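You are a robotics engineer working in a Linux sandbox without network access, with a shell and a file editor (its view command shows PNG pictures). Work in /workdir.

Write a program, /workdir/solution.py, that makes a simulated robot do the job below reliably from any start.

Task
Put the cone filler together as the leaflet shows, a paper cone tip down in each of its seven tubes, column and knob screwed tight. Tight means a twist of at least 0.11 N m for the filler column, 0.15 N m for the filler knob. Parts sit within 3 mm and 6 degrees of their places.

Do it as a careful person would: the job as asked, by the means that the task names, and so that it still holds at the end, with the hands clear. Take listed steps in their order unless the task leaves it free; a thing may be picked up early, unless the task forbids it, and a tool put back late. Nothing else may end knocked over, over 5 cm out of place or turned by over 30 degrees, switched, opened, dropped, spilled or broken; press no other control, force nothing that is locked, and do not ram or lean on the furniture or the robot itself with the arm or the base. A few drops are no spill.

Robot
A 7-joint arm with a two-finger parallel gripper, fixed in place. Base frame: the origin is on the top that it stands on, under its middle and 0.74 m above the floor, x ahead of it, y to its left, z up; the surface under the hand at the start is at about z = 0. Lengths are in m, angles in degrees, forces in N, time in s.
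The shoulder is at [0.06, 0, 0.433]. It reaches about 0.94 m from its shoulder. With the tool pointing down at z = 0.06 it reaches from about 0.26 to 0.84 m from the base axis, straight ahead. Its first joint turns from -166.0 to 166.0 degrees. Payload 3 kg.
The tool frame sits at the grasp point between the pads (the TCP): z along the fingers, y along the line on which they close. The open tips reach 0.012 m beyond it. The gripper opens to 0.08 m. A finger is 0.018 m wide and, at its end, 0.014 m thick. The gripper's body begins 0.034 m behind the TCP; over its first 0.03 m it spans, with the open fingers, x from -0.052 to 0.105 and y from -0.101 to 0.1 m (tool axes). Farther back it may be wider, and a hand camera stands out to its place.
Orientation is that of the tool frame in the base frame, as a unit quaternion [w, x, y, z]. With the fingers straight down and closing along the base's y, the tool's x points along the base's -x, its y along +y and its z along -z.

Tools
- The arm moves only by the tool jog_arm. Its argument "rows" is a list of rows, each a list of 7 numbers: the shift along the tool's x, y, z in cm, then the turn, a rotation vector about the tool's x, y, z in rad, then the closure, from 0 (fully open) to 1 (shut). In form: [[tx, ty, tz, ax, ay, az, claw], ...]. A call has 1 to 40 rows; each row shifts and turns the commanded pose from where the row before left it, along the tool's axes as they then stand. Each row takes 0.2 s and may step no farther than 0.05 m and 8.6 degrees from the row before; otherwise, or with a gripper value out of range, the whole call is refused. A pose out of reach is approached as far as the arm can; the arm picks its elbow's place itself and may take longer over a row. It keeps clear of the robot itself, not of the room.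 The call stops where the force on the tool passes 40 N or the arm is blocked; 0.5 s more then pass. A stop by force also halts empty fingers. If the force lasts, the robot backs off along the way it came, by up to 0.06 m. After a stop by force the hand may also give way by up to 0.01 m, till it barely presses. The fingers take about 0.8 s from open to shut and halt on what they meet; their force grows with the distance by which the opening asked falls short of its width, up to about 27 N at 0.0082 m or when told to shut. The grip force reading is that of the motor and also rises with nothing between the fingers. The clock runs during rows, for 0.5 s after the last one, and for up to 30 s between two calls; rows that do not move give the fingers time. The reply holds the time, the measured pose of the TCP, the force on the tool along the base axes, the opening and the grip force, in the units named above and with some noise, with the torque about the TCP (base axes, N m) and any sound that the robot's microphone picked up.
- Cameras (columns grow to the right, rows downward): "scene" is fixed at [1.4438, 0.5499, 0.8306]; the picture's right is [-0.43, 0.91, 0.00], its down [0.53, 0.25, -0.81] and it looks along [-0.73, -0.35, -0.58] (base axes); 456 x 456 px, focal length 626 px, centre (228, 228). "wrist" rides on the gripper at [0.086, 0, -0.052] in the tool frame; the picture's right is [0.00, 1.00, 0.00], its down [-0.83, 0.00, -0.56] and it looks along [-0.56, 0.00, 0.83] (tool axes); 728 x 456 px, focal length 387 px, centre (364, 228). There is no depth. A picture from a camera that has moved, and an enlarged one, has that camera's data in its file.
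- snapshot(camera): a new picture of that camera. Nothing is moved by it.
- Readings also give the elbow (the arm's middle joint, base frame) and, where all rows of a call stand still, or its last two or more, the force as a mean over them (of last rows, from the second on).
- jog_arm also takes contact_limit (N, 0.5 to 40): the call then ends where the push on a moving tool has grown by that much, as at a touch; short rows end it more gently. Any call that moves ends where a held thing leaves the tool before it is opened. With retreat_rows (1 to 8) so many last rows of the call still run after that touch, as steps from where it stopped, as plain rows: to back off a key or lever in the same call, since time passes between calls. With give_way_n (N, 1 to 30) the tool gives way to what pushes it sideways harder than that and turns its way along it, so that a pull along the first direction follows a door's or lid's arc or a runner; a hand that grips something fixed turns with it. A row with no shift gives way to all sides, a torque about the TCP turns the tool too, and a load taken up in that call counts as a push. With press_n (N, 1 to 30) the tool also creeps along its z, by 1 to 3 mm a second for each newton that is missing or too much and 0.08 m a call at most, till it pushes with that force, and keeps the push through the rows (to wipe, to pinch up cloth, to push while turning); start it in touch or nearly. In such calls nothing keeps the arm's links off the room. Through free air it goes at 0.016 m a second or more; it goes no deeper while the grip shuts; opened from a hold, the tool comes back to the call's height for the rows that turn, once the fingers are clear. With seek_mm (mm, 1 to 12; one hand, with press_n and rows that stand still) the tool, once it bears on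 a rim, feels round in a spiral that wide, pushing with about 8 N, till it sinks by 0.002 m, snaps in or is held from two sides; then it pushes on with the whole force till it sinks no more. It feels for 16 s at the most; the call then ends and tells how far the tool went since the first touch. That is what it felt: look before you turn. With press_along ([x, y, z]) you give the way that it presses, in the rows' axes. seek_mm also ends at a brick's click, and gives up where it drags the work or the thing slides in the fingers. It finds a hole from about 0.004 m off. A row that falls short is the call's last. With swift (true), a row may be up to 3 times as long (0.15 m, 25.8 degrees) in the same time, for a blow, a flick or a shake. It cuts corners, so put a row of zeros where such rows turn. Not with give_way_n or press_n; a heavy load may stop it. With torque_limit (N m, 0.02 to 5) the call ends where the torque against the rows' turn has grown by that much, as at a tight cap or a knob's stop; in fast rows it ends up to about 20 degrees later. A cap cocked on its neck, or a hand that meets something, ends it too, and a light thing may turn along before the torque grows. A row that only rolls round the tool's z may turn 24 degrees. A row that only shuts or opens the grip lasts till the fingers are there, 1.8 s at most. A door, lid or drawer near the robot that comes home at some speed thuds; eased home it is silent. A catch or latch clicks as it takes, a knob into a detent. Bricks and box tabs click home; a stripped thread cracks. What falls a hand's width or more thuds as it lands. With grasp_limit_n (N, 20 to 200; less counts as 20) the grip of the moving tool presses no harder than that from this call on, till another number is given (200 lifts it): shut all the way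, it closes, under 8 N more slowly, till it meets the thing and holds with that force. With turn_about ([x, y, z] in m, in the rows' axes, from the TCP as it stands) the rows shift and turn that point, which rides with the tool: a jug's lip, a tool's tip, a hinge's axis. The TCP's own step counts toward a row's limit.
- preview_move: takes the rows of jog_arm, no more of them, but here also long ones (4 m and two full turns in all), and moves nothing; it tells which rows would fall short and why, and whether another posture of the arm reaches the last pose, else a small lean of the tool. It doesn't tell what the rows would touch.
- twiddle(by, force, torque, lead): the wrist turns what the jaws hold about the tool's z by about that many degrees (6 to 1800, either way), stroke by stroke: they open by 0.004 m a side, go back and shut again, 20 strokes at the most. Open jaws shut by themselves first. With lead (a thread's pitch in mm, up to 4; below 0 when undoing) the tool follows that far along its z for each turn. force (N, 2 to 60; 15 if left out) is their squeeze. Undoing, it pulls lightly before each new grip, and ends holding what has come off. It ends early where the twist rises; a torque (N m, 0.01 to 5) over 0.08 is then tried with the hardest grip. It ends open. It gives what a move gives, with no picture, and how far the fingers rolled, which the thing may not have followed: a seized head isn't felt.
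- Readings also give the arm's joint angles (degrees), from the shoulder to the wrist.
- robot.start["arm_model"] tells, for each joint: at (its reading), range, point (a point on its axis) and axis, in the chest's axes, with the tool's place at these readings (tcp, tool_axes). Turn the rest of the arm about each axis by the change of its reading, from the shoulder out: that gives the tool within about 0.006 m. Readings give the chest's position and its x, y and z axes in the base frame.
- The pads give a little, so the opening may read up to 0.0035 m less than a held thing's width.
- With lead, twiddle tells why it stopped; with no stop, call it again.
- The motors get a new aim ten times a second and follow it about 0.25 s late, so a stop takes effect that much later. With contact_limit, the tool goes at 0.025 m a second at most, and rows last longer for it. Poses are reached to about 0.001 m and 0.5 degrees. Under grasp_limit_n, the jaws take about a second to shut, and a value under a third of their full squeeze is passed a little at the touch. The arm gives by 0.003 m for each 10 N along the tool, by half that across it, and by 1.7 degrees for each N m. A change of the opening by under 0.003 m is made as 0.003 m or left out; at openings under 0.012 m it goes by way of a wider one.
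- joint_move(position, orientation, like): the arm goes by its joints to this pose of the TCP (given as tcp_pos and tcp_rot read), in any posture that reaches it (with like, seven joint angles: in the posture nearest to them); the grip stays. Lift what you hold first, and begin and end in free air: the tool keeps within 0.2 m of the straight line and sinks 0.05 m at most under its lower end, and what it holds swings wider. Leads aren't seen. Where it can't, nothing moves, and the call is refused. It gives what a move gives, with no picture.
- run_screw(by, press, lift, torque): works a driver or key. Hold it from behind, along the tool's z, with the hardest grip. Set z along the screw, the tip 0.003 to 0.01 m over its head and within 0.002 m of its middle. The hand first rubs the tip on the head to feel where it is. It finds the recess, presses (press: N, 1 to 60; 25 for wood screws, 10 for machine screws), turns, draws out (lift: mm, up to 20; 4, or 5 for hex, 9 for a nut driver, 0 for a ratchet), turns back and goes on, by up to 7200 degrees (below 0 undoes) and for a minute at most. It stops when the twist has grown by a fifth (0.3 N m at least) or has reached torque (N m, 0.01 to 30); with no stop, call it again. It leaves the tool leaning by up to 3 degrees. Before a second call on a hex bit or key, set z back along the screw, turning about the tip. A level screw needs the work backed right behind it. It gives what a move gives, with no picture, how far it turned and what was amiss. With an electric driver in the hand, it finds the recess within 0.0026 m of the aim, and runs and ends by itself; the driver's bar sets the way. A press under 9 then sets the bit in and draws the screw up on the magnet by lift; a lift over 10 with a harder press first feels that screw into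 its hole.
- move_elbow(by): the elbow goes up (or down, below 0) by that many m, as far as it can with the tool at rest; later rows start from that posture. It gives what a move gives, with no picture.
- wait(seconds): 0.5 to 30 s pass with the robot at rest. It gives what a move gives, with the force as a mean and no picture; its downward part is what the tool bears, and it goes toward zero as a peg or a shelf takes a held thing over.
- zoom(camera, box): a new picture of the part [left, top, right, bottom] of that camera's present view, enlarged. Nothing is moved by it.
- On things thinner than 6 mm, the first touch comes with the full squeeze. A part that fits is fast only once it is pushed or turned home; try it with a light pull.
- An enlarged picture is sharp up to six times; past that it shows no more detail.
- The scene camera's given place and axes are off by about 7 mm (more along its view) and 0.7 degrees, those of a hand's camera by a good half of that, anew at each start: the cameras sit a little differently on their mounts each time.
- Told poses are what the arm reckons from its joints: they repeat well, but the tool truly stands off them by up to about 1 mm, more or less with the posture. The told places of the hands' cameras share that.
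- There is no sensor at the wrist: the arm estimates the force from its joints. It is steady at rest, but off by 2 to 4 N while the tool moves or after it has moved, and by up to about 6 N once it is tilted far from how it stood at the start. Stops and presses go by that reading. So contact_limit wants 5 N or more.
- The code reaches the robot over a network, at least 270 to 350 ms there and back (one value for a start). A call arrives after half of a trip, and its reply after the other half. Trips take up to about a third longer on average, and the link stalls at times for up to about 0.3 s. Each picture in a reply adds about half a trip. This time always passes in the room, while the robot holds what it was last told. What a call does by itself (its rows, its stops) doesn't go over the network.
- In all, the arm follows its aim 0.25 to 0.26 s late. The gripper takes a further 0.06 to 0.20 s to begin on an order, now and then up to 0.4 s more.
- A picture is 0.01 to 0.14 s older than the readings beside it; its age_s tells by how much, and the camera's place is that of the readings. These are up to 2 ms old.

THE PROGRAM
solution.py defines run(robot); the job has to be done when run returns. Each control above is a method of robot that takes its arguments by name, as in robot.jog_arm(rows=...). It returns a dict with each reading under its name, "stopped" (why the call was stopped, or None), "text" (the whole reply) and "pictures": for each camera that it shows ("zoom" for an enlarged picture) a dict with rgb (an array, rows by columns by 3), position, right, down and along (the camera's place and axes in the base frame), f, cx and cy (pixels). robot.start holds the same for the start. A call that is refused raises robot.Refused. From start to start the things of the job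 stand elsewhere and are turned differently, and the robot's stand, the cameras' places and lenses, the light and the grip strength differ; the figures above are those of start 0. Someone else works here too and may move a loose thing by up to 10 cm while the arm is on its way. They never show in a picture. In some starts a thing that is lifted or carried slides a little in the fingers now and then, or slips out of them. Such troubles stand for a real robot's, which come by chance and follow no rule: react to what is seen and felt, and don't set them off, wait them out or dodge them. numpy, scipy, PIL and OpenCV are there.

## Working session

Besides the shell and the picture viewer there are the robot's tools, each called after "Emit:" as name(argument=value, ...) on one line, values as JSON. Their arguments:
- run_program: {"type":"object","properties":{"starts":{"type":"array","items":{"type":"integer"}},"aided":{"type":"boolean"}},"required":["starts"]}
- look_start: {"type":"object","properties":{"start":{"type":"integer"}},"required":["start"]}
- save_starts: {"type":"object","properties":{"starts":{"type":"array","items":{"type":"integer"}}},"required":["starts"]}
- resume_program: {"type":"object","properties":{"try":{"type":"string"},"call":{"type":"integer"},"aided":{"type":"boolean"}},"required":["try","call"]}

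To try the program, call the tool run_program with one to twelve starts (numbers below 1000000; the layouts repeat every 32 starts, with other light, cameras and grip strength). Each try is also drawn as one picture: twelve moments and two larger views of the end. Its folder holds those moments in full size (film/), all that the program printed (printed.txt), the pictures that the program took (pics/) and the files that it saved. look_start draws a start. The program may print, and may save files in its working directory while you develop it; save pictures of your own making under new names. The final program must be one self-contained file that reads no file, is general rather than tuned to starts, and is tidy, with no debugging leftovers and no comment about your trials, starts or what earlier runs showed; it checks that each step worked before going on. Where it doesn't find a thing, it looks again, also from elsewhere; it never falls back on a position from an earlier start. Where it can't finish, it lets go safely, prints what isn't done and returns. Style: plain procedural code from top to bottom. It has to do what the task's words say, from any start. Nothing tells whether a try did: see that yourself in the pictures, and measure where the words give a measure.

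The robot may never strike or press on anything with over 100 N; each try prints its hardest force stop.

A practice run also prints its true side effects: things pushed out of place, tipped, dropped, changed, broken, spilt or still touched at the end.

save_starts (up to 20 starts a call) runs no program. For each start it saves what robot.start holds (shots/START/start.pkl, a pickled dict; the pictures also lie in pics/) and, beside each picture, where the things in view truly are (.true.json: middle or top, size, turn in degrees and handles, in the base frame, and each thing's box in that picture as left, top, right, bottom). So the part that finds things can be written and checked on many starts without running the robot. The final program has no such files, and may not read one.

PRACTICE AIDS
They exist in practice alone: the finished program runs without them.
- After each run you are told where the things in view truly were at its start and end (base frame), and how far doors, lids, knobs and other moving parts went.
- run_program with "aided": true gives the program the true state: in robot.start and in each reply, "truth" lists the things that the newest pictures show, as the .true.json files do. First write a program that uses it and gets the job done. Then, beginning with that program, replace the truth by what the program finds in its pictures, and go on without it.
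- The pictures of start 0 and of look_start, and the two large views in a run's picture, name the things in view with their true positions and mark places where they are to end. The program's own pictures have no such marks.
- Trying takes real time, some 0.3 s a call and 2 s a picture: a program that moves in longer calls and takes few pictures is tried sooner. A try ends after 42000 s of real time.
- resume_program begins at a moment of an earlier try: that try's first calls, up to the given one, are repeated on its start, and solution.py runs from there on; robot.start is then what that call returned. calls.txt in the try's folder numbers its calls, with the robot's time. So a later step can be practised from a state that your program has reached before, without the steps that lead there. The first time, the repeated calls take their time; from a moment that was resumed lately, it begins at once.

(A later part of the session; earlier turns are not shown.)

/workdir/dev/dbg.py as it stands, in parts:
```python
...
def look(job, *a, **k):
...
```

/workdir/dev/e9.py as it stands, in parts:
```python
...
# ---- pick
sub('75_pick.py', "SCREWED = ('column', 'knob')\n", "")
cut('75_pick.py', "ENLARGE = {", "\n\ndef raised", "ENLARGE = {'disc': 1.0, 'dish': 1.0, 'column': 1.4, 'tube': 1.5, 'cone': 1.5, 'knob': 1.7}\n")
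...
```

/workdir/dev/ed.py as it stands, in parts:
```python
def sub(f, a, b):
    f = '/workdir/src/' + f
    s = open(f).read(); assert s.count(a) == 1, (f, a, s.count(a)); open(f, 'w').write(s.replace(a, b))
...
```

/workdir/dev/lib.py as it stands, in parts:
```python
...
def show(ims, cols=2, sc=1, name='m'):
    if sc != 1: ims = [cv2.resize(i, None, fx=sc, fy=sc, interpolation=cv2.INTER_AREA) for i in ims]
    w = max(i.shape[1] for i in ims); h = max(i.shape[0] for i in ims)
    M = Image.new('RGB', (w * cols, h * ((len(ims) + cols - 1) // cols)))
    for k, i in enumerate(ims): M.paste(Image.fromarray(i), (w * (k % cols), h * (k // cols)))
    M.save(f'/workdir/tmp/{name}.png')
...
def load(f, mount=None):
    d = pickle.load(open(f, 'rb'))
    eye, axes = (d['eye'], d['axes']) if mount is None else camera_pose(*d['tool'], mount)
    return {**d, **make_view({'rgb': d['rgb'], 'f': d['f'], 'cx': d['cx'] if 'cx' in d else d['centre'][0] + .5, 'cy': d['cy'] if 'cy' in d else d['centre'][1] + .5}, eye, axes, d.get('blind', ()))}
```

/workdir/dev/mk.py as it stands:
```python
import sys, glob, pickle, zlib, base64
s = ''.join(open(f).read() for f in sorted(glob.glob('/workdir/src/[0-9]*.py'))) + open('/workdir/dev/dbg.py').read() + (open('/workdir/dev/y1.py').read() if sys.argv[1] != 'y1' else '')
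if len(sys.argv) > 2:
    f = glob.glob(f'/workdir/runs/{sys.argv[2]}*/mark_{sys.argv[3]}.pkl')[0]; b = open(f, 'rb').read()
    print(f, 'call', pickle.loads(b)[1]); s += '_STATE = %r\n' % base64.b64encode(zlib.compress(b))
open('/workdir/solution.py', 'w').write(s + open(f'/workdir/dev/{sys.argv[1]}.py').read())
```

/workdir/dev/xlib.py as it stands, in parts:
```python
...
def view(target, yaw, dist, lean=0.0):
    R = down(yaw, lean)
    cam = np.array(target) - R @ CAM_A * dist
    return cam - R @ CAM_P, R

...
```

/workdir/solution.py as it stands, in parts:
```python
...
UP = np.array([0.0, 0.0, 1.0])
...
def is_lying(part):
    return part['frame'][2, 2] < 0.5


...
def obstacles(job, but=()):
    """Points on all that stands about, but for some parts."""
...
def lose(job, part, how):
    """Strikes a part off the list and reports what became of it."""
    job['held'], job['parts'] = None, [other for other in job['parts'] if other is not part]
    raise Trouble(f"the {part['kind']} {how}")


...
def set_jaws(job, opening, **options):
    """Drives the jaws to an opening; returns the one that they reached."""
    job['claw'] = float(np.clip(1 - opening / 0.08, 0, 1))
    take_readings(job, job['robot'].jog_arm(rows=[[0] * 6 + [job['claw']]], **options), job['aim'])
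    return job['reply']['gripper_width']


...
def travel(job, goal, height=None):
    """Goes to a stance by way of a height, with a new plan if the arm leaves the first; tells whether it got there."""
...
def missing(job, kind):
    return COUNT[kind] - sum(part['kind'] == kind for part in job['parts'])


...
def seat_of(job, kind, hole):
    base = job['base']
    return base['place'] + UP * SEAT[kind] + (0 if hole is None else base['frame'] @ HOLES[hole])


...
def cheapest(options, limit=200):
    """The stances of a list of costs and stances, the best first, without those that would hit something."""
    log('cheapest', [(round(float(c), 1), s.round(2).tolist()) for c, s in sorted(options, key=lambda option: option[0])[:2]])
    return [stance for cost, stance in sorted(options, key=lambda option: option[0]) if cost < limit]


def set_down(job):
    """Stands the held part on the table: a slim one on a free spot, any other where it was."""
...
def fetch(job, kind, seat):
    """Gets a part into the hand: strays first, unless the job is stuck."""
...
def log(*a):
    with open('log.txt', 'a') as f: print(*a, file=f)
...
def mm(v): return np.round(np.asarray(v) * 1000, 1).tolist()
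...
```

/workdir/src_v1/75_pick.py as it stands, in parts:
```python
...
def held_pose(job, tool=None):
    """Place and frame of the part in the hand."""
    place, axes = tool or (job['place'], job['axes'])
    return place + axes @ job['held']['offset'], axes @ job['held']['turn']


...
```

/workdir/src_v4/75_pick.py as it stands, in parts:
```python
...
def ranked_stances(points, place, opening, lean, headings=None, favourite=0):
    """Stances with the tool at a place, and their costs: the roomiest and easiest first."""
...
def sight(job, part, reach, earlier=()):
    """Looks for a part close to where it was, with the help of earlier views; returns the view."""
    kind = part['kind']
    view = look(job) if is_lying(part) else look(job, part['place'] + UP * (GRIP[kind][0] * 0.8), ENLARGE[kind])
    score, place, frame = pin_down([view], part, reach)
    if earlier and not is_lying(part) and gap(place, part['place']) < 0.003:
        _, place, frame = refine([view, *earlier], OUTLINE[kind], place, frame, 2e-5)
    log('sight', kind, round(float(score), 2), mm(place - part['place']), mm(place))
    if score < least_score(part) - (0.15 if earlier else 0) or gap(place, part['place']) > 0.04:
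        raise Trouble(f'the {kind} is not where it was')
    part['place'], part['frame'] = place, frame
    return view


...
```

```bash
cd /workdir; cat src/80_place.py; cat dev/dbg.py dev/y1.py dev/y4.py dev/ed.py
```

```text
# ---------------------------------------------------------------- putting in

# The twist that the screws are given, and the least that they then have to stand.
TWIST = {'column': (0.16, 0.125), 'knob': (0.22, 0.17)}
LEAD = 0.00125


def holding(job, foot, heading):
    """The tool's pose that has the held part upright with its foot at a place."""
    axes = tool_axes([0, 0, 0, heading, lean_in_hand(job['held']['turn'])])
    axes = turn(np.cross(axes @ job['held']['turn'][:, 2], UP)) @ axes
    return foot - axes @ job['held']['offset'], axes


def lined_up(job, frame):
    """The headings at which the held part's holes lie over those of a frame."""
    axes = holding(job, np.zeros(3), 0)[1]
    return bearing(frame[:, 0]) - bearing(axes @ job['held']['turn'][:, 0]) + np.arange(7) * PITCH


def carry(job, seat, height, frame=None):
    """Brings the held part upright to a height over a seat; returns the hand's heading."""
    part = job['held']
    place = flat(seat) + UP * holding(job, UP * RELEASE[part['kind']][0], 0)[0][2]
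    options = seat_stances(job, part, seat, place, lean_in_hand(job['held']['turn']), None if frame is None else lined_up(job, frame))
    log('ends', [(round(float(c), 1), s[3:].round().tolist()) for c, s in options[:3]])
    for _, stance in options[:4]:
        if travel(job, stance_of(*holding(job, flat(seat) + UP * height, stance[3]))):
            return stance[3]
    raise Trouble(f"the {part['kind']} could not be brought to the filler")


def steer(job, foot, heading, step=0.003):
    """Takes the held part's foot to a place, aiming off by as much as the arm lags sideways."""
    lag = flat(held_pose(job, job['aim'])[0] - held_pose(job)[0])
    return move(job, *holding(job, foot + lag, heading), step=step, contact_limit=6)


def lower(job, foot, heading, step=0.003):
    """Lowers the held part until its foot is at a place or it meets something twice; tells whether it got there."""
    if not steer(job, foot, heading, step):
        rise(job, 0.002)
        steer(job, foot, heading, step)
    log('lowered', mm(held_pose(job)[0] - foot))
    return held_pose(job)[0][2] < foot[2] + 0.002


def feel_in(job):
    """Feels round with the held part for the hole under it."""
    take_readings(job, job['robot'].jog_arm(rows=[[0] * 6 + [job['claw']]] * 3, press_n=7, seek_mm=4,
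                                            press_along=(job['axes'].T @ -UP).tolist()))


def sink(job, foot, heading, step=0.003):
    """Lowers the held part into a hole, and feels for it if it meets the rim; tells whether it went in."""
    arrived = lower(job, foot, heading, step)
    if arrived or job['held']['kind'] == 'cone':
        return arrived
    feel_in(job)
    reached = held_pose(job)[0]
    log('FELT', mm(reached - foot))
    return reached[2] < foot[2] + 0.002 or lower(job, flat(reached) + UP * foot[2], heading, step)


def find_mouth(job, view, kind, seat):
    """Where this view puts the way in to a seat, and the seat itself."""
    base = job['base']
    if kind in ('disc', 'dish'):
        outline = np.vstack([OUTLINE['base'][:40], lifted(OUTLINE['disc'][:40], SEAT['disc'])][:1 + (kind == 'dish')])
        shown = inside(view, trace(view, outline, base['place'][None], LEVEL)[0]).mean()
        score = search([shrink(view, seat, 0.001)], outline, grid(base['place'], 0.002, 0.0005))[0] * 0.6 / np.clip(shown, 0.01, 0.6)
        log('filler seen', round(shown, 2), round(score, 2))
        if shown > 0.1 and score < 0.3:
            raise Trouble('the filler is not where it was')
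        return flat(seat), flat(seat)
    mark = {'column': 'base', 'tube': 'disc', 'cone': 'tube', 'knob': 'dish'}[kind]
    guess = flat(seat if kind == 'cone' else base['place']) + UP * SEAT[mark]
    if lean_in_hand(job['held']['turn']) < -35:
        return flat(seat), flat(seat)
    score, place, frame = locate([view], OUTLINE[mark], guess, 0.005, 0.0007)
    log('mouth', mark, round(score, 2), mm(place - guess), round(wrap(bearing(frame[:, 0]) - bearing(base['frame'][:, 0]), PITCH), 1))
    if score < (0.25 if mark == 'disc' else 0.45):
        raise Trouble('the filler is not where it was')
    seat = flat(seat + place - guess)
    mouths = flat(place) + HOLES @ frame.T
    return mouths[gap(mouths, seat).argmin()] if kind == 'tube' else seat, seat


def set_on_thread(job, axis, heading):
    """Lowers the held column or knob onto its stud and starts its thread; tells whether it went on.

    The thread pulls the part true with a jerk as it takes, so the hand is centred first.
    """
    kind = job['held']['kind']
    lower(job, axis + UP * SEAT[kind], heading, 0.002)
    if kind == 'knob' or held_pose(job)[0][2] > RELEASE[kind][0] + 0.0025:
        feel_in(job)
    foot = held_pose(job)[0]
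    log('FOOT', mm(foot - axis))
    if not -0.005 < foot[2] - RELEASE[kind][0] < 0.0025 or (kind == 'column' and gap(foot, axis) > 0.002):
        return False
    for _ in range(3):
        steer(job, foot if kind == 'knob' else axis + UP * foot[2], heading)
    log('settled', mm(held_pose(job)[0] - axis))
    down = job['axes'].T @ -UP
    rows = [[*(down * 0.004), *(down * 0.07), job['claw']]] * 20
    take_readings(job, job['robot'].jog_arm(rows=np.array(rows).tolist(), turn_about=job['held']['offset'].tolist()))
    return True


def set_in(job, mouth, seat, heading):
    """Lowers the held part through a mouth to where it is let go; tells whether it got there."""
    kind = job['held']['kind']
    for height in (0.008, 0.003):
        steer(job, mouth + UP * (MOUTH[kind] + height), heading, 0.01)
    if kind in SCREWED:
        return set_on_thread(job, mouth, heading)
    if not sink(job, mouth + UP * (MOUTH[kind] - 0.01), heading):
        return False
    if kind == 'tube':
        lower(job, seat + UP * (BASE_TOP + 0.005), heading, 0.005)
    return sink(job, (seat if kind in SLIM else flat(held_pose(job)[0])) + UP * RELEASE[kind][0], heading, 0.004)


def put_in(job, seat):
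    """Brings the held part to its seat and sets it in; returns the hand's heading."""
    part, kind = job['held'], job['held']['kind']
    frame = job['base']['frame'] if kind in ('disc', 'dish') else None
    for _ in range(4):
        offset, heading = part['offset'], carry(job, seat, 0.175, frame)
        for height in {'column': (0.08, 0.047), 'tube': (0.14, 0.08), 'cone': (0.135,)}.get(kind, (0.175,)):
            if height < 0.175 and not lower(job, flat(seat) + UP * height, heading, 0.01):
                part['knocked'] = True
                rise(job, 0.02)
            mouth, seat = find_mouth(job, check_hold(job), kind, seat)
            if np.linalg.norm(part['offset'] - offset) > 0.004:
                break
        else:
            if frame is not None:
                heading += min(wrap(lined_up(job, frame) - heading), key=abs)
            if set_in(job, mouth, seat, heading):
                return heading
            log('NOT IN')
            part['knocked'] = True
            rise(job, MOUTH[kind] + 0.015 - held_pose(job)[0][2])
    raise Trouble(f'the {kind} would not go in')


def let_go(job, state, opening):
    part = job['held']
    part['place'], part['frame'] = held_pose(job)
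    part['state'], job['held'] = state, None
    set_jaws(job, opening)
    return part


def stands_twist(job, twist):
    """Takes hold and turns on; tells whether the twist rose that high."""
    opening = job['reply']['gripper_width']
    set_jaws(job, 0)
    reply = job['robot'].jog_arm(rows=[[0, 0, 0, 0, 0, 0.035, 1]] * 25, torque_limit=twist)
    take_readings(job, reply)
    set_jaws(job, opening)
    return 'torque' in str(reply['stopped']) or 'twist' in str(reply['stopped'])


def unwind(job, place, heading):
    """Turns the open hand back, against the sense of screwing in, and brings it down to a place."""
    now = stance_of(*job['aim'])[3]
    for share in (0.5, 1.0):
        move(job, place + UP * 0.002, tool_axes([0, 0, 0, now + share * ((heading - now + 60) % 360 - 60), 0]))
    move(job, place, contact_limit=8)


def screw_down(job, part, heading):
    """Turns a part that stands on its thread until it is tight."""
    kind, foot = part['kind'], part['place'].copy()
    wanted, least = TWIST[kind]
    unwind(job, foot + UP * GRIP[kind][0], heading)
    for _ in range(7):
        to_go = (foot[2] - SEAT[kind]) / LEAD * 360
        reply = job['robot'].twiddle(by=float(np.clip(to_go + 200, 450, 900)), force=60, torque=wanted, lead=LEAD * 1000)
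        take_readings(job, reply)
        job['claw'] = 1 - reply['gripper_width'] / 0.08
        foot[2] = max(SEAT[kind], foot[2] - reply['fingers rolled'] / 360 * LEAD)
        unwind(job, foot + UP * GRIP[kind][0], heading)
        if (reply['stopped'] or foot[2] == SEAT[kind]) and stands_twist(job, least):
            job['tight'].add(kind)
            return
    raise Trouble(f'the {kind} did not come tight')


def check_seat(job, part, seat):
    """Draws the hand up and looks whether the part sits in its seat."""
    kind = part['kind']
    rise(job, 0.05 if kind in SLIM else 0.07)
    view = look(job, seat + UP * BULK[kind][-1][1] * 0.9, ENLARGE[kind])
    outline = OUTLINE[kind][:28] if kind == 'cone' else OUTLINE[kind]
    score, place, frame = locate([view], outline, seat, 0.005, 0.0003 if kind == 'cone' else 0.002)
    log('SEATED', kind, round(score, 2), mm(place - seat), round(wrap(bearing(frame[:, 0]) - bearing(job['base']['frame'][:, 0]), PITCH), 1))
    if score < IN_PLACE[kind] - 0.07 or gap(place, seat) > 0.005 or abs(place - seat)[2] > 0.004:
        lose(job, part, 'does not seem to sit right')
    part['place'] = seat
    if kind == 'column':
        score, place, frame = locate([look(job)], OUTLINE['base'], job['base']['place'], 0.005)
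        log('base', round(score, 2), mm(place - job['base']['place']), round(wrap(bearing(frame[:, 0]) - bearing(job['base']['frame'][:, 0]), PITCH), 1))
        job['base'].update(place=place, frame=frame)


import pickle as _pk, time as _time, base64 as _b64, zlib as _zl
_N = [0]; _CALLS = [0]; _T0 = _time.process_time()
np.set_printoptions(precision=4, suppress=True, linewidth=200)
def log(*a):
    with open('log.txt', 'a') as f: print(*a, file=f)
def keep(view, name, **more):
    d = {k: view[k] for k in ('rgb', 'eye', 'axes', 'f', 'cx', 'cy', 'tool', 'blind') if k in view}
    d.update(more)
    _pk.dump(d, open('%03d_%s.pkl' % (_N[0], name), 'wb')); _N[0] += 1
def mm(v): return np.round(np.asarray(v) * 1000, 1).tolist()
class _Counted:
    def __init__(s, r): s.last = ''; s.truth = None; s._r = r; s.start = r.start; s.Refused = r.Refused
    def __getattr__(s, n):
        f = getattr(s._r, n)
        def g(**k):
            try: r = f(**k)
            except s._r.Refused as e:
                log('  REFUSED', n, str(e)[:150]); raise
            _CALLS[0] += 1; s.last = n
            if r.get('pictures'): s.truth = r.get('truth')
            if n in ('twiddle',) or k.get('seek_mm') or 'ound' in r['text'] or 'heard' in r['text']: log('  TEXT', n, ' | '.join(l for l in r['text'].split('\n') if l.split(':')[0] not in ('clock','tcp_pos','tcp_rot','contact_force','moment','gripper_width','finger_force','joint angles','elbow','chest position','chest axes')))
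            return r
        return g
def mark(job, name):
    d = {k: v for k, v in job.items() if k != 'robot'}
    d['reply'] = {k: v for k, v in d['reply'].items() if k != 'pictures'}
    _pk.dump((d, _CALLS[0], {k: job['robot'].start['pictures']['wrist'][k] for k in ('f', 'cx', 'cy')}), open('mark_%s.pkl' % name, 'wb')); log('MARK', name, _CALLS[0], 'cpu %.0f' % (_time.process_time() - _T0))
def restore(robot):
    job, _CALLS[0], lens = _pk.loads(_zl.decompress(_b64.b64decode(_STATE)))
    job['robot'] = _Counted(robot); job['robot'].start = {'pictures': {'wrist': lens}}
    for k, v in dict(stalled=0, spots=[], racks={'tube': [], 'cone': []}, kept=None, covered=False, setbacks=0, tight={p['kind'] for p in job['parts'] if p['state'] == 'set'}).items(): job.setdefault(k, v)
    for p in job['parts']:
        if p['state'] == 'set' and 'hole' not in p:
            p['hole'] = None if p['kind'] not in ('tube', 'cone') else int(np.argmin([gap(p['place'], seat_of(job, 'tube', k)) for k in range(7)]))
    return job
_take = take_readings
def take_readings(job, reply, aim=None):
    r = reply
    try: ok = _take(job, reply, aim)
    except Trouble:
        log('  #%d LOST t%.0f' % (_CALLS[0], r['clock']), mm(job['place']), r['gripper_width'], r['stopped']); raise
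    log('  #%d %s t%.0f' % (_CALLS[0], getattr(job['robot'], 'last', '')[:4], r['clock']), np.round(stance_of(job['place'], job['axes']) * [1000, 1000, 1000, 1, 1], 1).tolist(), 'q', np.round(r['joint angles']).astype(int).tolist(), 'F', r['contact_force'], 'M', r['moment'], 'w', r['gripper_width'], r['finger_force'], '' if ok else 'NOT', r['stopped'] or '')
    return ok
_look = look
def look(job, *a, **k):
    v = _look(job, *a, **k); log('  look', _N[0]); tr = job['robot'].truth; keep(v, 'look', parts=job.get('parts'), mount=job['mount'], truth=tr)
    if tr and job['held']:
        th = tr['things'] if isinstance(tr, dict) else tr
        foot, frame = held_pose(job); mid = foot + frame[:, 2] * BULK[job['held']['kind']][-1][1] / 2
        t = min(th, key=lambda t: np.linalg.norm(np.array(t.get('centre', [9, 9, 9])) - mid))
        d = (np.array(t['centre']) - mid)
        log('  true', t['name'], mm(job['axes'].T @ d), 'tilt', t.get('tilt'), 'OFF' * int(np.linalg.norm(d) > 0.0028))
    return v
_fit, _survey, _recover, _run0 = fit_part, survey, recover, run
def fit_part(job, kind, hole):
    log('STEP', kind, hole)
    try: _fit(job, kind, hole)
    except Trouble as t:
        log('TROUBLE', t); mark(job, 'trouble%d' % _CALLS[0]); raise
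    mark(job, '%s%s' % (kind, '' if hole is None else hole))
def survey(job):
    try: _survey(job)
    except Trouble as t:
        log('TROUBLE', t); raise
    mark(job, 'stock%d' % _CALLS[0] if job['setbacks'] else 'survey')
def go_on(job, first=0):
    for job['setbacks'] in range(first, 8):
        try:
            if job['setbacks']: recover(job); survey(job)
            assemble(job); print('done'); break
        except Trouble as trouble: print('Setback:', trouble)
def guarded(f):
    def g(robot):
        import traceback
        try: f(robot)
        except Exception: log(traceback.format_exc()); print('EXC', traceback.format_exc()[-400:])
    return g
run = guarded(lambda robot: _run0(_Counted(robot)))

def assemble(job):
    rng = job.setdefault('rng', np.random.default_rng(int(abs(job['base']['place'][0]) * 1e6)))
    todo = job.setdefault('todo', ['knob', 'disc', 'knob', 'dish', 'column', 'knob', 'column', 'knob', 'disc', 'dish'])
    job['stalled'] = 0
    while todo:
        kind = todo[0]
        if job.get('tried') == len(todo): todo.pop(0); log('SKIP', kind); continue
        job['tried'] = len(todo)
        seat = seat_of(job, kind, None)
        if job['held'] and job['held']['kind'] != kind: set_down(job)
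        if not job['held']: fetch(job, kind, seat)
        todo.pop(0)
        if len(todo) < 3: set_down(job); continue
        h, share = rng.uniform(0.05, 0.15), max(0, rng.uniform(-0.3, 0.4))
        if share: h = 0.15
        for s in way_up(stance_of(*job['aim']), job['aim'][0][2] + h)[1:]: move(job, s[:3])
        if share: move(job, job['aim'][0] + flat(seat - job['aim'][0]) * share)
        log('DROP', kind, round(h, 3), round(share, 2), mm(held_pose(job)[0]))
        part = job['held']; job['held'] = None
        set_jaws(job, 0.05)
        lose(job, part, 'dropped')
    job['stalled'] = 100
_take_stock = take_stock
def take_stock(job, views, more):
    _take_stock(job, views, more)
    log('HAVE', [(p['kind'], p['state'], is_lying(p), np.round(p['place'][:2], 3).tolist()) for p in job['parts'] if p['kind'] not in ('base', 'tube', 'cone')], missing(job, 'tube'), missing(job, 'cone'))
def sub(f, a, b):
    f = '/workdir/src/' + f
    s = open(f).read(); assert s.count(a) == 1, (f, a, s.count(a)); open(f, 'w').write(s.replace(a, b))
def cut(f, a, b, new):
    """replace from the text a up to (not including) the text b"""
    f = '/workdir/src/' + f
    s = open(f).read(); i = s.index(a); j = s.index(b, i + 1) if b else len(s)
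    open(f, 'w').write(s[:i] + new + s[j:])
```

```bash
cd /workdir/dev; cp -r ../src ../src_v5; python3 - <<'E'
from ed import *
sub('75_pick.py','''    """Looks for a part close to where it was, with the help of earlier views; returns the view."""
    kind = part['kind']
''','''    """Looks for a part close to where it was, with the help of earlier views; returns the view.

    A lying knob shows the hand nothing but its round top, which says less than the views that found it.
    """
    kind = part['kind']
    if kind == 'knob' and is_lying(part):
        return None
''')
E
cat > y5.py <<'E'

def assemble(job):
    rng = job.setdefault('rng', np.random.default_rng(int(abs(job['base']['place'][0]) * 1e6)))
    todo = job.setdefault('todo', ['knob'] * 5)
    job['stalled'] = 0
    while todo:
        kind = todo[0]
        if job.get('tried') == len(todo): todo.pop(0); log('SKIP', kind); continue
        job['tried'] = len(todo)
        seat = seat_of(job, kind, None)
        if job['held'] and job['held']['kind'] != kind: set_down(job)
        if not job['held']: fetch(job, kind, seat)
        todo.pop(0)
        log('GOT', len(todo))
        if len(todo) < 1: set_down(job); continue
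        points = obstacles(job)
        lean = float(rng.uniform(42, 52))
        opts = [o for spot in job['spots'][:3] for o in ranked_stances(points, spot + UP * 0.05, 0.054, lean)[:3]]
        st = cheapest(opts)
        st = st[rng.integers(min(len(st), 4))]
        travel(job, st)
        log('DROP', kind, mm(held_pose(job)[0]))
        part = job['held']; job['held'] = None
        set_jaws(job, 0.05)
        lose(job, part, 'dropped')
    job['stalled'] = 100
_take_stock = take_stock
def take_stock(job, views, more):
    _take_stock(job, views, more)
    log('HAVE', [(p['kind'], p['state'], is_lying(p), np.round(p['place'][:2], 3).tolist()) for p in job['parts'] if p['kind'] not in ('base', 'tube', 'cone')], missing(job, 'tube'), missing(job, 'cone'))
E
cd ..; python3 dev/mk.py y5; python3 -c "import ast;ast.parse(open('solution.py').read())"; cat dev/st.py | head -40
```

```text
import sys,glob,re,collections,numpy as np
D=collections.defaultdict(list)
for r in sys.argv[1:]:
  for f in glob.glob(f'/workdir/runs/{r}*/log.txt'):
    for l in open(f):
        m=re.match(r'(SEATED|sight|mouth|filler seen|review|stray) ?(\w+)?(?: None| \d)? (?:[\d.]+ )?([\d.]+) ?(\[.*?\])?',l) if not l.startswith('held') else re.match(r'(held) (\w+) \d score ([\d.]+) moved (\[.*?\])',l)
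        if m: D[m[1],m[2] if m[1]!='filler seen' else ''].append((float(m[3]), eval(m[4]) if m[4] else [0,0,0]))
for k in sorted(D):
    s=np.array([x[0] for x in D[k]]); o=np.array([x[1] for x in D[k]])
    print('%-18s n%3d low'%(' '.join(k),len(s)),np.sort(s)[:4],'med %.2f'%np.median(s),'xy',np.sort(np.hypot(o[:,0],o[:,1]))[-3:].round(1),'z',np.percentile(o[:,2],[0,100]))
```

Emit:
run_program(starts=[2,5,7,12], aided=true)

```text
start 2: the program ran to its end; ended at 512 s after 236 calls; force stops 0; side effects: none; picture: runs/046_start2/film.png
truly, at the start (base frame, m): filler base middle [0.267, -0.371, 0.017], turned -137.0 degrees; guide disc middle [0.455, -0.541, 0.011], turned -10.0 degrees; cone tube middle [0.581, -0.422, 0.059], turned 127.0 degrees; paper cone middle [0.328, -0.144, 0.061], turned 121.0 degrees; cone tube middle [0.556, -0.388, 0.059], turned 127.0 degrees; paper cone middle [0.306, -0.108, 0.061], turned 121.0 degrees; cone tube middle [0.531, -0.355, 0.059], turned 127.0 degrees; paper cone middle [0.284, -0.072, 0.061], turned 121.0 degrees; cone tube middle [0.505, -0.321, 0.059], turned 127.0 degrees; paper cone middle [0.262, -0.036, 0.061], turned 121.0 degrees; cone tube middle [0.529, -0.435, 0.059], turned 127.0 degrees; paper cone middle [0.274, -0.152, 0.061], turned 121.0 degrees; cone tube middle [0.503, -0.402, 0.059], turned 127.0 degrees; paper cone middle [0.252, -0.116, 0.061], turned 121.0 degrees; cone tube middle [0.478, -0.368, 0.059], turned 127.0 degrees; paper cone middle [0.231, -0.08, 0.061], turned 121.0 degrees
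truly, at the end (base frame, m): filler base middle [0.267, -0.371, 0.017], turned -137.0 degrees; paper cone middle [0.328, -0.144, 0.061], turned 121.0 degrees; paper cone middle [0.306, -0.108, 0.061], turned 121.0 degrees; cone tube middle [0.531, -0.355, 0.059], turned 127.0 degrees; paper cone middle [0.284, -0.072, 0.061], turned 121.0 degrees; cone tube middle [0.505, -0.321, 0.059], turned 127.0 degrees; paper cone middle [0.262, -0.036, 0.061], turned 121.0 degrees; paper cone middle [0.274, -0.152, 0.061], turned 121.0 degrees; paper cone middle [0.252, -0.116, 0.061], turned 121.0 degrees; cone tube middle [0.478, -0.368, 0.059], turned 127.0 degrees; paper cone middle [0.231, -0.08, 0.061], turned 121.0 degrees; filling dish middle [0.102, -0.209, 0.013], turned 106.0 degrees; filler column middle [0.394, -0.285, 0.075], turned 168.0 degrees; filler knob middle [0.327, -0.535, 0.013], turned -177.0 degrees; cone rack middle [0.274, -0.103, 0.02], turned 121.0 degrees; peg block middle [0.394, -0.285, 0.011], turned 168.0 degrees
Setback: the knob dropped
Setback: the knob dropped
Setback: the knob is not where it was
Setback: the knob is not where it was
Setback: the knob is not where it was
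Not done: column, disc, tube 1, tube 2, tube 3, tube 4, tube 5, tube 6, tube 7, cone 1, cone 2, cone 3, cone 4, cone 5, cone 6, cone 7, dish, knob

start 5: the program ran to its end; ended at 444 s after 221 calls; force stops 0; side effects: none; picture: runs/046_start5/film.png
truly, at the start (base frame, m): filler base middle [0.471, 0.069, 0.017], turned 179.0 degrees; guide disc middle [0.793, -0.047, 0.011], turned 83.0 degrees; cone tube middle [0.824, 0.188, 0.059], turned 167.0 degrees; paper cone middle [0.306, 0.196, 0.061], turned 171.0 degrees; cone tube middle [0.783, 0.197, 0.059], turned 167.0 degrees; paper cone middle [0.264, 0.203, 0.061], turned 171.0 degrees; cone tube middle [0.742, 0.207, 0.059], turned 167.0 degrees; paper cone middle [0.223, 0.209, 0.061], turned 171.0 degrees; cone tube middle [0.701, 0.216, 0.059], turned 167.0 degrees; paper cone middle [0.181, 0.216, 0.061], turned 171.0 degrees; cone tube middle [0.793, 0.144, 0.059], turned 167.0 degrees; paper cone middle [0.278, 0.15, 0.061], turned 171.0 degrees; cone tube middle [0.752, 0.153, 0.059], turned 167.0 degrees; paper cone middle [0.236, 0.157, 0.061], turned 171.0 degrees; cone tube middle [0.711, 0.162, 0.059], turned 167.0 degrees; paper cone middle [0.195, 0.163, 0.061], turned 171.0 degrees
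truly, at the end (base frame, m): filler base middle [0.471, 0.069, 0.017], turned 179.0 degrees; guide disc middle [0.793, -0.047, 0.011], turned 83.0 degrees; cone tube middle [0.824, 0.188, 0.059], turned 167.0 degrees; paper cone middle [0.306, 0.196, 0.061], turned 171.0 degrees; cone tube middle [0.783, 0.197, 0.059], turned 167.0 degrees; paper cone middle [0.264, 0.203, 0.061], turned 171.0 degrees; cone tube middle [0.742, 0.207, 0.059], turned 167.0 degrees; paper cone middle [0.223, 0.209, 0.061], turned 171.0 degrees; cone tube middle [0.701, 0.216, 0.059], turned 167.0 degrees; paper cone middle [0.181, 0.216, 0.061], turned 171.0 degrees; cone tube middle [0.793, 0.144, 0.059], turned 167.0 degrees; paper cone middle [0.278, 0.15, 0.061], turned 171.0 degrees; cone tube middle [0.752, 0.153, 0.059], turned 167.0 degrees; paper cone middle [0.236, 0.157, 0.061], turned 171.0 degrees; cone tube middle [0.711, 0.162, 0.059], turned 167.0 degrees; paper cone middle [0.195, 0.163, 0.061], turned 171.0 degrees
Setback: the knob dropped
Setback: the knob is not where it was
Setback: the knob is not where it was
Setback: the knob is not where it was
Setback: the knob is not where it was
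Not done: column, disc, tube 1, tube 2, tube 3, tube 4, tube 5, tube 6, tube 7, cone 1, cone 2, cone 3, cone 4, cone 5, cone 6, cone 7, dish, knob

start 7: the program ran to its end; ended at 645 s after 314 calls; force stops 0; side effects: none; picture: runs/046_start7/film.png
truly, at the start (base frame, m): filler base middle [0.541, 0.013, 0.017], turned -2.0 degrees; guide disc middle [0.717, 0.003, 0.011], turned -16.0 degrees; cone tube middle [0.836, 0.177, 0.059], turned 172.0 degrees; paper cone middle [0.42, 0.263, 0.061], turned -149.0 degrees; cone tube middle [0.795, 0.183, 0.059], turned 172.0 degrees; paper cone middle [0.384, 0.241, 0.061], turned -149.0 degrees; cone tube middle [0.753, 0.189, 0.059], turned 172.0 degrees; paper cone middle [0.348, 0.22, 0.061], turned -149.0 degrees; cone tube middle [0.712, 0.194, 0.059], turned 172.0 degrees; paper cone middle [0.312, 0.198, 0.061], turned -149.0 degrees; cone tube middle [0.809, 0.13, 0.059], turned 172.0 degrees; paper cone middle [0.428, 0.209, 0.061], turned -149.0 degrees; cone tube middle [0.767, 0.136, 0.059], turned 172.0 degrees; paper cone middle [0.392, 0.187, 0.061], turned -149.0 degrees; cone tube middle [0.725, 0.142, 0.059], turned 172.0 degrees; paper cone middle [0.356, 0.166, 0.061], turned -149.0 degrees
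truly, at the end (base frame, m): filler base middle [0.541, 0.013, 0.017], turned -2.0 degrees; guide disc middle [0.717, 0.003, 0.011], turned -16.0 degrees; cone tube middle [0.836, 0.177, 0.059], turned 172.0 degrees; paper cone middle [0.42, 0.263, 0.061], turned -149.0 degrees; cone tube middle [0.795, 0.183, 0.059], turned 172.0 degrees; paper cone middle [0.384, 0.241, 0.061], turned -149.0 degrees; cone tube middle [0.753, 0.189, 0.059], turned 172.0 degrees; paper cone middle [0.348, 0.22, 0.061], turned -149.0 degrees; cone tube middle [0.712, 0.194, 0.059], turned 172.0 degrees; paper cone middle [0.312, 0.198, 0.061], turned -149.0 degrees; cone tube middle [0.809, 0.13, 0.059], turned 172.0 degrees; paper cone middle [0.428, 0.209, 0.061], turned -149.0 degrees; cone tube middle [0.767, 0.136, 0.059], turned 172.0 degrees; paper cone middle [0.392, 0.187, 0.061], turned -149.0 degrees; cone tube middle [0.725, 0.142, 0.059], turned 172.0 degrees; paper cone middle [0.356, 0.166, 0.061], turned -149.0 degrees
Setback: the knob dropped
Setback: the knob is not where it was
Setback: the knob is not where it was
Setback: the knob dropped
Setback: the knob is not where it was
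Not done: column, disc, tube 1, tube 2, tube 3, tube 4, tube 5, tube 6, tube 7, cone 1, cone 2, cone 3, cone 4, cone 5, cone 6, cone 7, dish, knob

start 12: the program ran to its end; ended at 493 s after 242 calls; force stops 0; side effects: none; picture: runs/046_start12/film.png
truly, at the start (base frame, m): filler base middle [0.428, -0.12, 0.017], turned 13.0 degrees; guide disc middle [0.216, 0.069, 0.011], turned -36.0 degrees; cone tube middle [0.104, -0.21, 0.059], turned -7.0 degrees; paper cone middle [0.614, -0.304, 0.061], turned 9.0 degrees; cone tube middle [0.146, -0.215, 0.059], turned -7.0 degrees; paper cone middle [0.655, -0.297, 0.061], turned 9.0 degrees; cone tube middle [0.187, -0.22, 0.059], turned -7.0 degrees; paper cone middle [0.697, -0.291, 0.061], turned 9.0 degrees; cone tube middle [0.229, -0.226, 0.059], turned -7.0 degrees; paper cone middle [0.738, -0.284, 0.061], turned 9.0 degrees; cone tube middle [0.131, -0.163, 0.059], turned -7.0 degrees; paper cone middle [0.627, -0.251, 0.061], turned 9.0 degrees; cone tube middle [0.173, -0.168, 0.059], turned -7.0 degrees; paper cone middle [0.668, -0.245, 0.061], turned 9.0 degrees; cone tube middle [0.215, -0.174, 0.059], turned -7.0 degrees; paper cone middle [0.71, -0.238, 0.061], turned 9.0 degrees
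truly, at the end (base frame, m): filler base middle [0.428, -0.12, 0.017], turned 13.0 degrees; cone tube middle [0.104, -0.21, 0.059], turned -7.0 degrees; paper cone middle [0.614, -0.304, 0.061], turned 9.0 degrees; cone tube middle [0.146, -0.215, 0.059], turned -7.0 degrees; paper cone middle [0.655, -0.297, 0.061], turned 9.0 degrees; cone tube middle [0.187, -0.22, 0.059], turned -7.0 degrees; paper cone middle [0.697, -0.291, 0.061], turned 9.0 degrees; cone tube middle [0.229, -0.226, 0.059], turned -7.0 degrees; paper cone middle [0.738, -0.284, 0.061], turned 9.0 degrees; cone tube middle [0.131, -0.163, 0.059], turned -7.0 degrees; paper cone middle [0.627, -0.251, 0.061], turned 9.0 degrees; cone tube middle [0.173, -0.168, 0.059], turned -7.0 degrees; paper cone middle [0.668, -0.245, 0.061], turned 9.0 degrees; cone tube middle [0.215, -0.174, 0.059], turned -7.0 degrees; paper cone middle [0.71, -0.238, 0.061], turned 9.0 degrees; filling dish middle [0.635, -0.112, 0.013], turned -24.0 degrees
Setback: the knob dropped
Setback: the knob is not where it was
Setback: the knob is not where it was
Setback: the knob is not where it was
Setback: the knob is not where it was
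Not done: column, disc, tube 1, tube 2, tube 3, tube 4, tube 5, tube 6, tube 7, cone 1, cone 2, cone 3, cone 4, cone 5, cone 6, cone 7, dish, knob
```

```bash
cd /workdir; for s in 2 5 7 12; do echo == $s; grep -v '^  #\|^way\|^  look\|^tube\|^cone\|^disc\|^dish\|^column\|^filler\|^review\|^MARK' runs/046_start$s/log.txt | cut -c1-220 | head -42; done
```

```text
== 2
knob [0.87, 0.39] [[391.9, -172.3, 0.0]]
HAVE [('disc', 'loose', np.False_, [0.455, -0.54]), ('dish', 'loose', np.False_, [0.101, -0.21]), ('knob', 'loose', np.False_, [0.392, -0.172]), ('column', 'loose', np.False_, [0.393, -0.286])] 0 0
grips [(4.6, [-207.0, 0.0]), (5.8, [141.0, 0.0]), (8.3, [-183.0, 0.0])]
sight knob 0.94 [1.6, 1.1, 0.0] [393.5, -171.2, 0.0]
sight knob 0.87 [0.0, 0.4, 0.0] [393.6, -170.8, 0.0]
GOT 4
cheapest [(0.3, [0.3, -0.53, 0.05, -41.98, 42.65]), (0.5, [0.3, -0.53, 0.05, -29.98, 42.65])]
DROP knob [304.8, -574.2, 34.6]
knob [0.35] [[-49.5, -333.0, 0.0]]
stray knob 0.52 [289.9, -611.8, 12.5] False
stray knob 0.59 [288.9, -612.5, 12.5] False
stray knob 0.7 [287.9, -609.6, 14.7] -70
HAVE [('disc', 'loose', np.False_, [0.455, -0.54]), ('dish', 'loose', np.False_, [0.101, -0.21]), ('column', 'loose', np.False_, [0.393, -0.286]), ('knob', 'stray', np.True_, [0.284, -0.599])] 0 0
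cheapest [(2.8, [0.29, -0.61, 0.02, 110.0, -22.0]), (inf, [0.29, -0.61, 0.02, -70.0, 42.0])]
cheapest [(2.8, [0.29, -0.61, 0.02, 110.0, -22.0]), (inf, [0.29, -0.61, 0.02, -70.0, 42.0])]
cheapest [(1.2, [0.32, -0.51, 0.02, -63.34, 42.0]), (1.3, [0.32, -0.51, 0.02, -51.34, 42.0])]
grips [(0.4, [-63.0, 0.0]), (0.4, [-51.0, 0.0]), (0.5, [-75.0, 0.0])]
sight knob 0.94 [1.1, -8.5, 0.0] [318.2, -520.2, 0.0]
sight knob 0.87 [0.1, -0.1, 0.0] [318.3, -520.3, 0.0]
GOT 3
cheapest [(0.2, [0.32, -0.51, 0.05, -63.34, 48.33]), (0.3, [0.32, -0.51, 0.05, -51.34, 48.33])]
DROP knob [253.8, -513.2, 36.3]
knob [0.77, 0.42, 0.36] [[325.9, -532.3, 0.0]]
HAVE [('disc', 'loose', np.False_, [0.455, -0.54]), ('dish', 'loose', np.False_, [0.101, -0.21]), ('knob', 'loose', np.False_, [0.326, -0.532]), ('column', 'loose', np.False_, [0.393, -0.286])] 0 0
grips [(0.6, [-39.0, 0.0]), (0.6, [-63.0, 0.0]), (0.6, [-51.0, 0.0])]
sight knob 0.6 [-5.2, 2.9, 0.0] [320.7, -529.4, 0.0]
knob [0.85, 0.4] [[325.9, -531.0, 0.0]]
HAVE [('disc', 'loose', np.False_, [0.455, -0.54]), ('dish', 'loose', np.False_, [0.101, -0.209]), ('knob', 'loose', np.False_, [0.326, -0.531]), ('column', 'loose', np.False_, [0.393, -0.286])] 0 0
SKIP knob
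grips [(0.6, [-39.0, 0.0]), (0.6, [-51.0, 0.0]), (0.6, [-63.0, 0.0])]
sight knob 0.52 [-6.1, 2.9, 0.0] [319.8, -528.1, 0.0]
knob [0.89] [[326.6, -530.3, 0.0]]
HAVE [('disc', 'loose', np.False_, [0.455, -0.54]), ('dish', 'loose', np.False_, [0.101, -0.21]), ('knob', 'loose', np.False_, [0.327, -0.53]), ('column', 'loose', np.False_, [0.393, -0.286])] 0 0
SKIP knob
grips [(0.6, [-39.0, 0.0]), (0.6, [-51.0, 0.0]), (0.6, [-63.0, 0.0])]
sight knob 0.63 [-4.5, 1.9, 0.0] [322.1, -528.4, 0.0]
knob [0.77, 0.45, 0.43] [[326.6, -531.6, 0.0]]
HAVE [('disc', 'loose', np.False_, [0.455, -0.54]), ('dish', 'loose', np.False_, [0.101, -0.21]), ('knob', 'loose', np.False_, [0.327, -0.532]), ('column', 'loose', np.False_, [0.393, -0.285])] 0 0
SKIP knob
== 5
knob [0.91] [[631.5, -2.9, 0.0]]
stray tube 0.24 [864.9, 177.4, 52.5] False
stray tube 0.04 [852.0, 197.4, 9.4] 18
stray tube 0.18 [747.1, 5.2, 52.5] False
HAVE [('disc', 'loose', np.False_, [0.793, -0.047]), ('dish', 'loose', np.False_, [0.263, -0.022]), ('knob', 'loose', np.False_, [0.632, -0.003]), ('column', 'loose', np.False_, [0.516, 0.215])] 1 0
grips [(0.3, [-0.0, 0.0]), (0.4, [-12.0, 0.0]), (0.4, [12.0, 0.0])]
sight knob 0.93 [0.1, 0.7, 0.0] [631.6, -2.2, 0.0]
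sight knob 0.93 [0.3, -0.2, 0.0] [631.9, -2.4, 0.0]
GOT 4
cheapest [(0.6, [0.55, -0.07, 0.05, 15.71, 48.37]), (0.6, [0.55, -0.07, 0.05, 27.71, 48.37])]
DROP knob [497.8, -88.5, 36.5]
knob [0.85] [[565.6, -52.2, 0.0]]
HAVE [('disc', 'loose', np.False_, [0.794, -0.048]), ('dish', 'loose', np.False_, [0.263, -0.022]), ('knob', 'loose', np.False_, [0.566, -0.052]), ('column', 'loose', np.False_, [0.516, 0.215])] 0 0
grips [(0.6, [-42.0, 0.0]), (0.6, [-54.0, 0.0]), (0.7, [-66.0, 0.0])]
sight knob 0.65 [-5.1, 3.4, -0.0] [560.5, -48.8, -0.0]
knob [0.86, 0.38, 0.37] [[565.6, -52.8, 0.0]]
HAVE [('disc', 'loose', np.False_, [0.792, -0.047]), ('dish', 'loose', np.False_, [0.263, -0.022]), ('knob', 'loose', np.False_, [0.566, -0.053]), ('column', 'loose', np.False_, [0.516, 0.215])] 0 0
SKIP knob
grips [(0.6, [-42.0, 0.0]), (0.6, [-54.0, 0.0]), (0.7, [-66.0, 0.0])]
sight knob 0.65 [-5.5, 3.8, 0.0] [560.1, -49.0, 0.0]
knob [0.85, 0.4] [[565.6, -52.8, 0.0]]
HAVE [('disc', 'loose', np.False_, [0.793, -0.048]), ('dish', 'loose', np.False_, [0.263, -0.022]), ('knob', 'loose', np.False_, [0.566, -0.053]), ('column', 'loose', np.False_, [0.516, 0.215])] 0 0
SKIP knob
grips [(0.6, [-42.0, 0.0]), (0.6, [-54.0, 0.0]), (0.7, [-66.0, 0.0])]
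sight knob 0.64 [-5.1, 3.7, -0.0] [560.5, -49.1, -0.0]
knob [0.85] [[565.6, -51.5, 0.0]]
HAVE [('disc', 'loose', np.False_, [0.794, -0.047]), ('dish', 'loose', np.False_, [0.263, -0.022]), ('knob', 'loose', np.False_, [0.566, -0.052]), ('column', 'loose', np.False_, [0.516, 0.215])] 0 0
SKIP knob
grips [(0.6, [-42.0, 0.0]), (0.6, [-54.0, 0.0]), (0.7, [-66.0, 0.0])]
sight knob 0.6 [-4.8, 2.8, 0.0] [560.8, -48.8, 0.0]
knob [0.85, 0.38, 0.36] [[565.6, -52.8, 0.0]]
HAVE [('disc', 'loose', np.False_, [0.792, -0.047]), ('dish', 'loose', np.False_, [0.263, -0.022]), ('knob', 'loose', np.False_, [0.566, -0.053]), ('column', 'loose', np.False_, [0.516, 0.215])] 0 0
SKIP knob
== 7
knob [0.9] [[638.1, 157.3, 0.0]]
HAVE [('disc', 'loose', np.False_, [0.716, 0.004]), ('dish', 'loose', np.False_, [0.259, 0.007]), ('knob', 'loose', np.False_, [0.638, 0.157]), ('column', 'loose', np.False_, [0.593, 0.237])] 0 0
grips [(19.8, [3.0, 7.0]), (21.6, [51.0, -14.0]), (23.6, [3.0, 0.0])]
sight knob 0.89 [1.5, 0.6, 0.0] [639.6, 157.9, 0.0]
sight knob 0.89 [0.5, -0.0, 0.0] [640.1, 157.9, 0.0]
GOT 4
cheapest [(1.0, [0.41, -0.08, 0.05, 35.67, 48.53]), (1.1, [0.41, -0.08, 0.05, 23.67, 48.53])]
DROP knob [402.2, -86.1, 34.3]
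knob [0.72] [[402.8, -68.0, 0.0]]
HAVE [('disc', 'loose', np.False_, [0.716, 0.004]), ('dish', 'loose', np.False_, [0.259, 0.007]), ('knob', 'loose', np.False_, [0.403, -0.068]), ('column', 'loose', np.False_, [0.594, 0.237])] 0 0
grips [(0.9, [-47.0, 0.0]), (0.9, [-59.0, 0.0]), (0.9, [-35.0, 0.0])]
sight knob 0.45 [-1.4, 2.0, 0.0] [401.4, -65.9, 0.0]
knob [0.69, 0.4] [[403.5, -67.3, 0.0]]
stray knob 0.42 [403.8, -63.2, 12.5] False
stray knob 0.72 [404.1, -66.7, 14.7] -176
HAVE [('disc', 'loose', np.False_, [0.716, 0.004]), ('column', 'loose', np.False_, [0.594, 0.237]), ('knob', 'stray', np.True_, [0.416, -0.066])] 0 0
SKIP knob
cheapest [(88.4, [0.4, -0.07, 0.02, -176.0, 42.0]), (162492.0, [0.4, -0.07, 0.02, 4.0, -22.0])]
cheapest [(1.7, [0.4, -0.07, 0.02, 4.0, 15.0]), (1.9, [0.4, -0.07, 0.01, -176.0, 0.0])]
cheapest [(21.4, [0.41, 0.07, 0.02, 90.0, 15.0]), (26.5, [0.63, -0.08, 0.02, -120.0, 15.0])]
cheapest [(11.4, [0.41, 0.07, 0.02, -90.12, 42.0]), (65.9, [0.41, 0.07, 0.02, 89.88, -22.0])]
cheapest [(3.9, [0.41, 0.07, 0.02, 83.81, -22.0]), (16.1, [0.41, 0.07, 0.02, 71.81, -22.0])]
grips [(1.2, [120.0, 0.0]), (1.2, [132.0, 0.0]), (1.3, [108.0, 0.0])]
sight knob 0.47 [-8.3, -1.9, -0.0] [402.7, 70.6, -0.0]
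knob [0.69] [[397.5, 74.0, 0.0]]
stray knob 0.51 [398.1, 75.7, 12.5] False
stray knob 0.73 [396.2, 74.6, 14.7] -34
HAVE [('disc', 'loose', np.False_, [0.716, 0.004]), ('dish', 'loose', np.False_, [0.26, 0.007]), ('column', 'loose', np.False_, [0.594, 0.238]), ('knob', 'stray', np.True_, [0.387, 0.081])] 0 0
SKIP knob
cheapest [(61.1, [0.4, 0.07, 0.02, -34.0, 42.0]), (5706.5, [0.4, 0.07, 0.02, 146.0, -22.0])]
cheapest [(0.9, [0.4, 0.07, 0.01, 146.0, 0.0]), (2.7, [0.4, 0.07, 0.02, -34.0, 30.0])]
cheapest [(11.2, [0.41, -0.07, 0.01, 270.0, 0.0]), (13.0, [0.41, -0.07, 0.01, 300.0, 0.0])]
cheapest [(10.7, [0.41, -0.07, 0.02, 90.05, 42.0]), (987.0, [0.41, -0.07, 0.02, 270.05, -22.0])]
cheapest [(6.8, [0.45, -0.09, 0.02, -48.5, -22.0]), (8.1, [0.45, -0.09, 0.02, -60.5, -22.0])]
grips [(1.3, [-96.0, 0.0]), (1.4, [-84.0, 0.0]), (1.6, [-108.0, 0.0])]
sight knob 0.93 [-4.8, 3.3, 0.0] [446.0, -82.9, 0.0]
sight knob 0.89 [0.2, -0.1, 0.0] [446.1, -83.0, 0.0]
GOT 1
cheapest [(1.0, [0.41, -0.08, 0.05, 35.67, 47.37]), (1.3, [0.41, -0.08, 0.05, 47.67, 47.37])]
DROP knob [403.9, -89.7, 36.2]
knob [0.89] [[442.8, -51.3, 0.0]]
HAVE [('disc', 'loose', np.False_, [0.716, 0.004]), ('dish', 'loose', np.False_, [0.259, 0.007]), ('knob', 'loose', np.False_, [0.443, -0.051]), ('column', 'loose', np.False_, [0.593, 0.236])] 0 0
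== 12
knob [0.9] [[302.8, -302.2, 0.0]]
HAVE [('disc', 'loose', np.False_, [0.216, 0.069]), ('dish', 'loose', np.False_, [0.635, -0.112]), ('knob', 'loose', np.False_, [0.303, -0.302]), ('column', 'loose', np.False_, [0.388, -0.285])] 0 0
grips [(2.0, [9.0, 0.0]), (5.1, [9.0, 7.0]), (6.5, [21.0, 7.0])]
sight knob 0.94 [2.3, -0.1, 0.0] [305.1, -302.3, 0.0]
sight knob 0.89 [0.2, -0.1, 0.0] [305.2, -302.4, 0.0]
GOT 4
cheapest [(0.8, [0.53, -0.0, 0.05, -36.02, 43.29]), (0.8, [0.53, -0.0, 0.05, -48.02, 43.29])]
DROP knob [521.7, 11.5, 34.6]
knob [0.62] [[511.5, -12.2, 0.0]]
stray knob 0.35 [517.6, -15.7, 12.5] False
stray knob 0.74 [512.8, -14.2, 14.7] 78
HAVE [('disc', 'loose', np.False_, [0.216, 0.069]), ('dish', 'loose', np.False_, [0.635, -0.112]), ('column', 'loose', np.False_, [0.388, -0.285]), ('knob', 'stray', np.True_, [0.51, -0.026])] 0 0
cheapest [(59435674.9, [0.51, -0.01, 0.02, 258.0, -22.0]), (81167554.2, [0.51, -0.01, 0.02, 78.0, 42.0])]
cheapest [(0.4, [0.51, -0.01, 0.01, 78.0, 0.0]), (1.1, [0.51, -0.01, 0.02, 78.0, 15.0])]
cheapest [(18.5, [0.54, -0.19, 0.01, 90.0, 0.0]), (23.7, [0.51, -0.24, 0.01, 90.0, 0.0])]
cheapest [(13.2, [0.54, -0.19, 0.02, 90.02, 42.0]), (2694.5, [0.54, -0.19, 0.02, 270.02, -22.0])]
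cheapest [(2.5, [0.29, -0.31, 0.02, 66.33, -22.0]), (2.7, [0.29, -0.31, 0.02, 78.33, -22.0])]
grips [(2.7, [66.0, 0.0]), (3.1, [-222.0, 0.0]), (3.4, [6.0, 0.0])]
sight knob 0.46 [-0.7, -15.4, 0.0] [287.3, -326.6, 0.0]
knob [0.85, 0.41, 0.36] [[292.1, -320.8, 0.0]]
HAVE [('disc', 'loose', np.False_, [0.217, 0.069]), ('dish', 'loose', np.False_, [0.635, -0.112]), ('knob', 'loose', np.False_, [0.292, -0.321]), ('column', 'loose', np.False_, [0.388, -0.285])] 0 0
SKIP knob
grips [(1.7, [-6.0, 0.0]), (2.2, [6.0, 0.0]), (2.3, [66.0, 0.0])]
sight knob 0.65 [-5.4, -2.6, 0.0] [286.7, -323.4, 0.0]
knob [0.88] [[291.4, -321.5, 0.0]]
HAVE [('disc', 'loose', np.False_, [0.216, 0.069]), ('dish', 'loose', np.False_, [0.635, -0.112]), ('knob', 'loose', np.False_, [0.291, -0.321]), ('column', 'loose', np.False_, [0.388, -0.285])] 0 0
SKIP knob
grips [(1.6, [-6.0, 0.0]), (2.1, [6.0, 0.0]), (2.1, [66.0, 0.0])]
sight knob 0.5 [-3.6, -2.6, -0.0] [287.8, -324.1, -0.0]
knob [0.76] [[291.4, -322.2, 0.0]]
HAVE [('disc', 'loose', np.False_, [0.216, 0.069]), ('dish', 'loose', np.False_, [0.635, -0.112]), ('knob', 'loose', np.False_, [0.291, -0.322]), ('column', 'loose', np.False_, [0.388, -0.285])] 0 0
SKIP knob
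grips [(1.5, [-6.0, 0.0]), (2.1, [6.0, 0.0]), (2.1, [66.0, 0.0])]
sight knob 0.64 [-4.6, -1.6, 0.0] [286.8, -323.8, 0.0]
knob [0.83, 0.41, 0.37] [[291.5, -320.8, 0.0]]
HAVE [('disc', 'loose', np.False_, [0.217, 0.069]), ('dish', 'loose', np.False_, [0.635, -0.112]), ('knob', 'loose', np.False_, [0.291, -0.321]), ('column', 'loose', np.False_, [0.388, -0.285])] 0 0
SKIP knob
```

```bash
cd /workdir; for s in 2 5 12; do grep -B1 '^sight knob 0\.[4-6]' runs/046_start$s/log.txt | grep look | head -2; done; cat dev/v.py
```

```text
  look 46
  look 58
  look 33
  look 45
  look 31
  look 43
import sys
from lib import *
fs=sorted(glob.glob(f'/workdir/runs/{sys.argv[1]}*/*look.pkl')); idx=eval(sys.argv[2]) if len(sys.argv)>2 else range(len(fs))
show([pickle.load(open(fs[i],'rb'))['rgb'] for i in idx], int(sys.argv[3]) if len(sys.argv)>3 else 2, float(sys.argv[4]) if len(sys.argv)>4 else 1)
```

```bash
cd /workdir/dev; python3 - <<'E'
from lib import *
ims=[]
for s,i in ((2,46),(5,33),(12,31),(12,43)):
    fs=sorted(glob.glob(f'/workdir/runs/046_start{s}/*look.pkl'))
    ims.append(pickle.load(open(fs[i],'rb'))['rgb'])
fs=sorted(glob.glob(f'/workdir/runs/046_start12/*look.pkl'))
import re
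L=open('/workdir/runs/046_start12/log.txt').read()
k=int(re.findall(r'look (\d+)\n(?:.*\n)?sight knob 0.94',L)[0]); ims.append(pickle.load(open(fs[k],'rb'))['rgb'])
show(ims,2,0.8)
E
```

```text
(no output)
```

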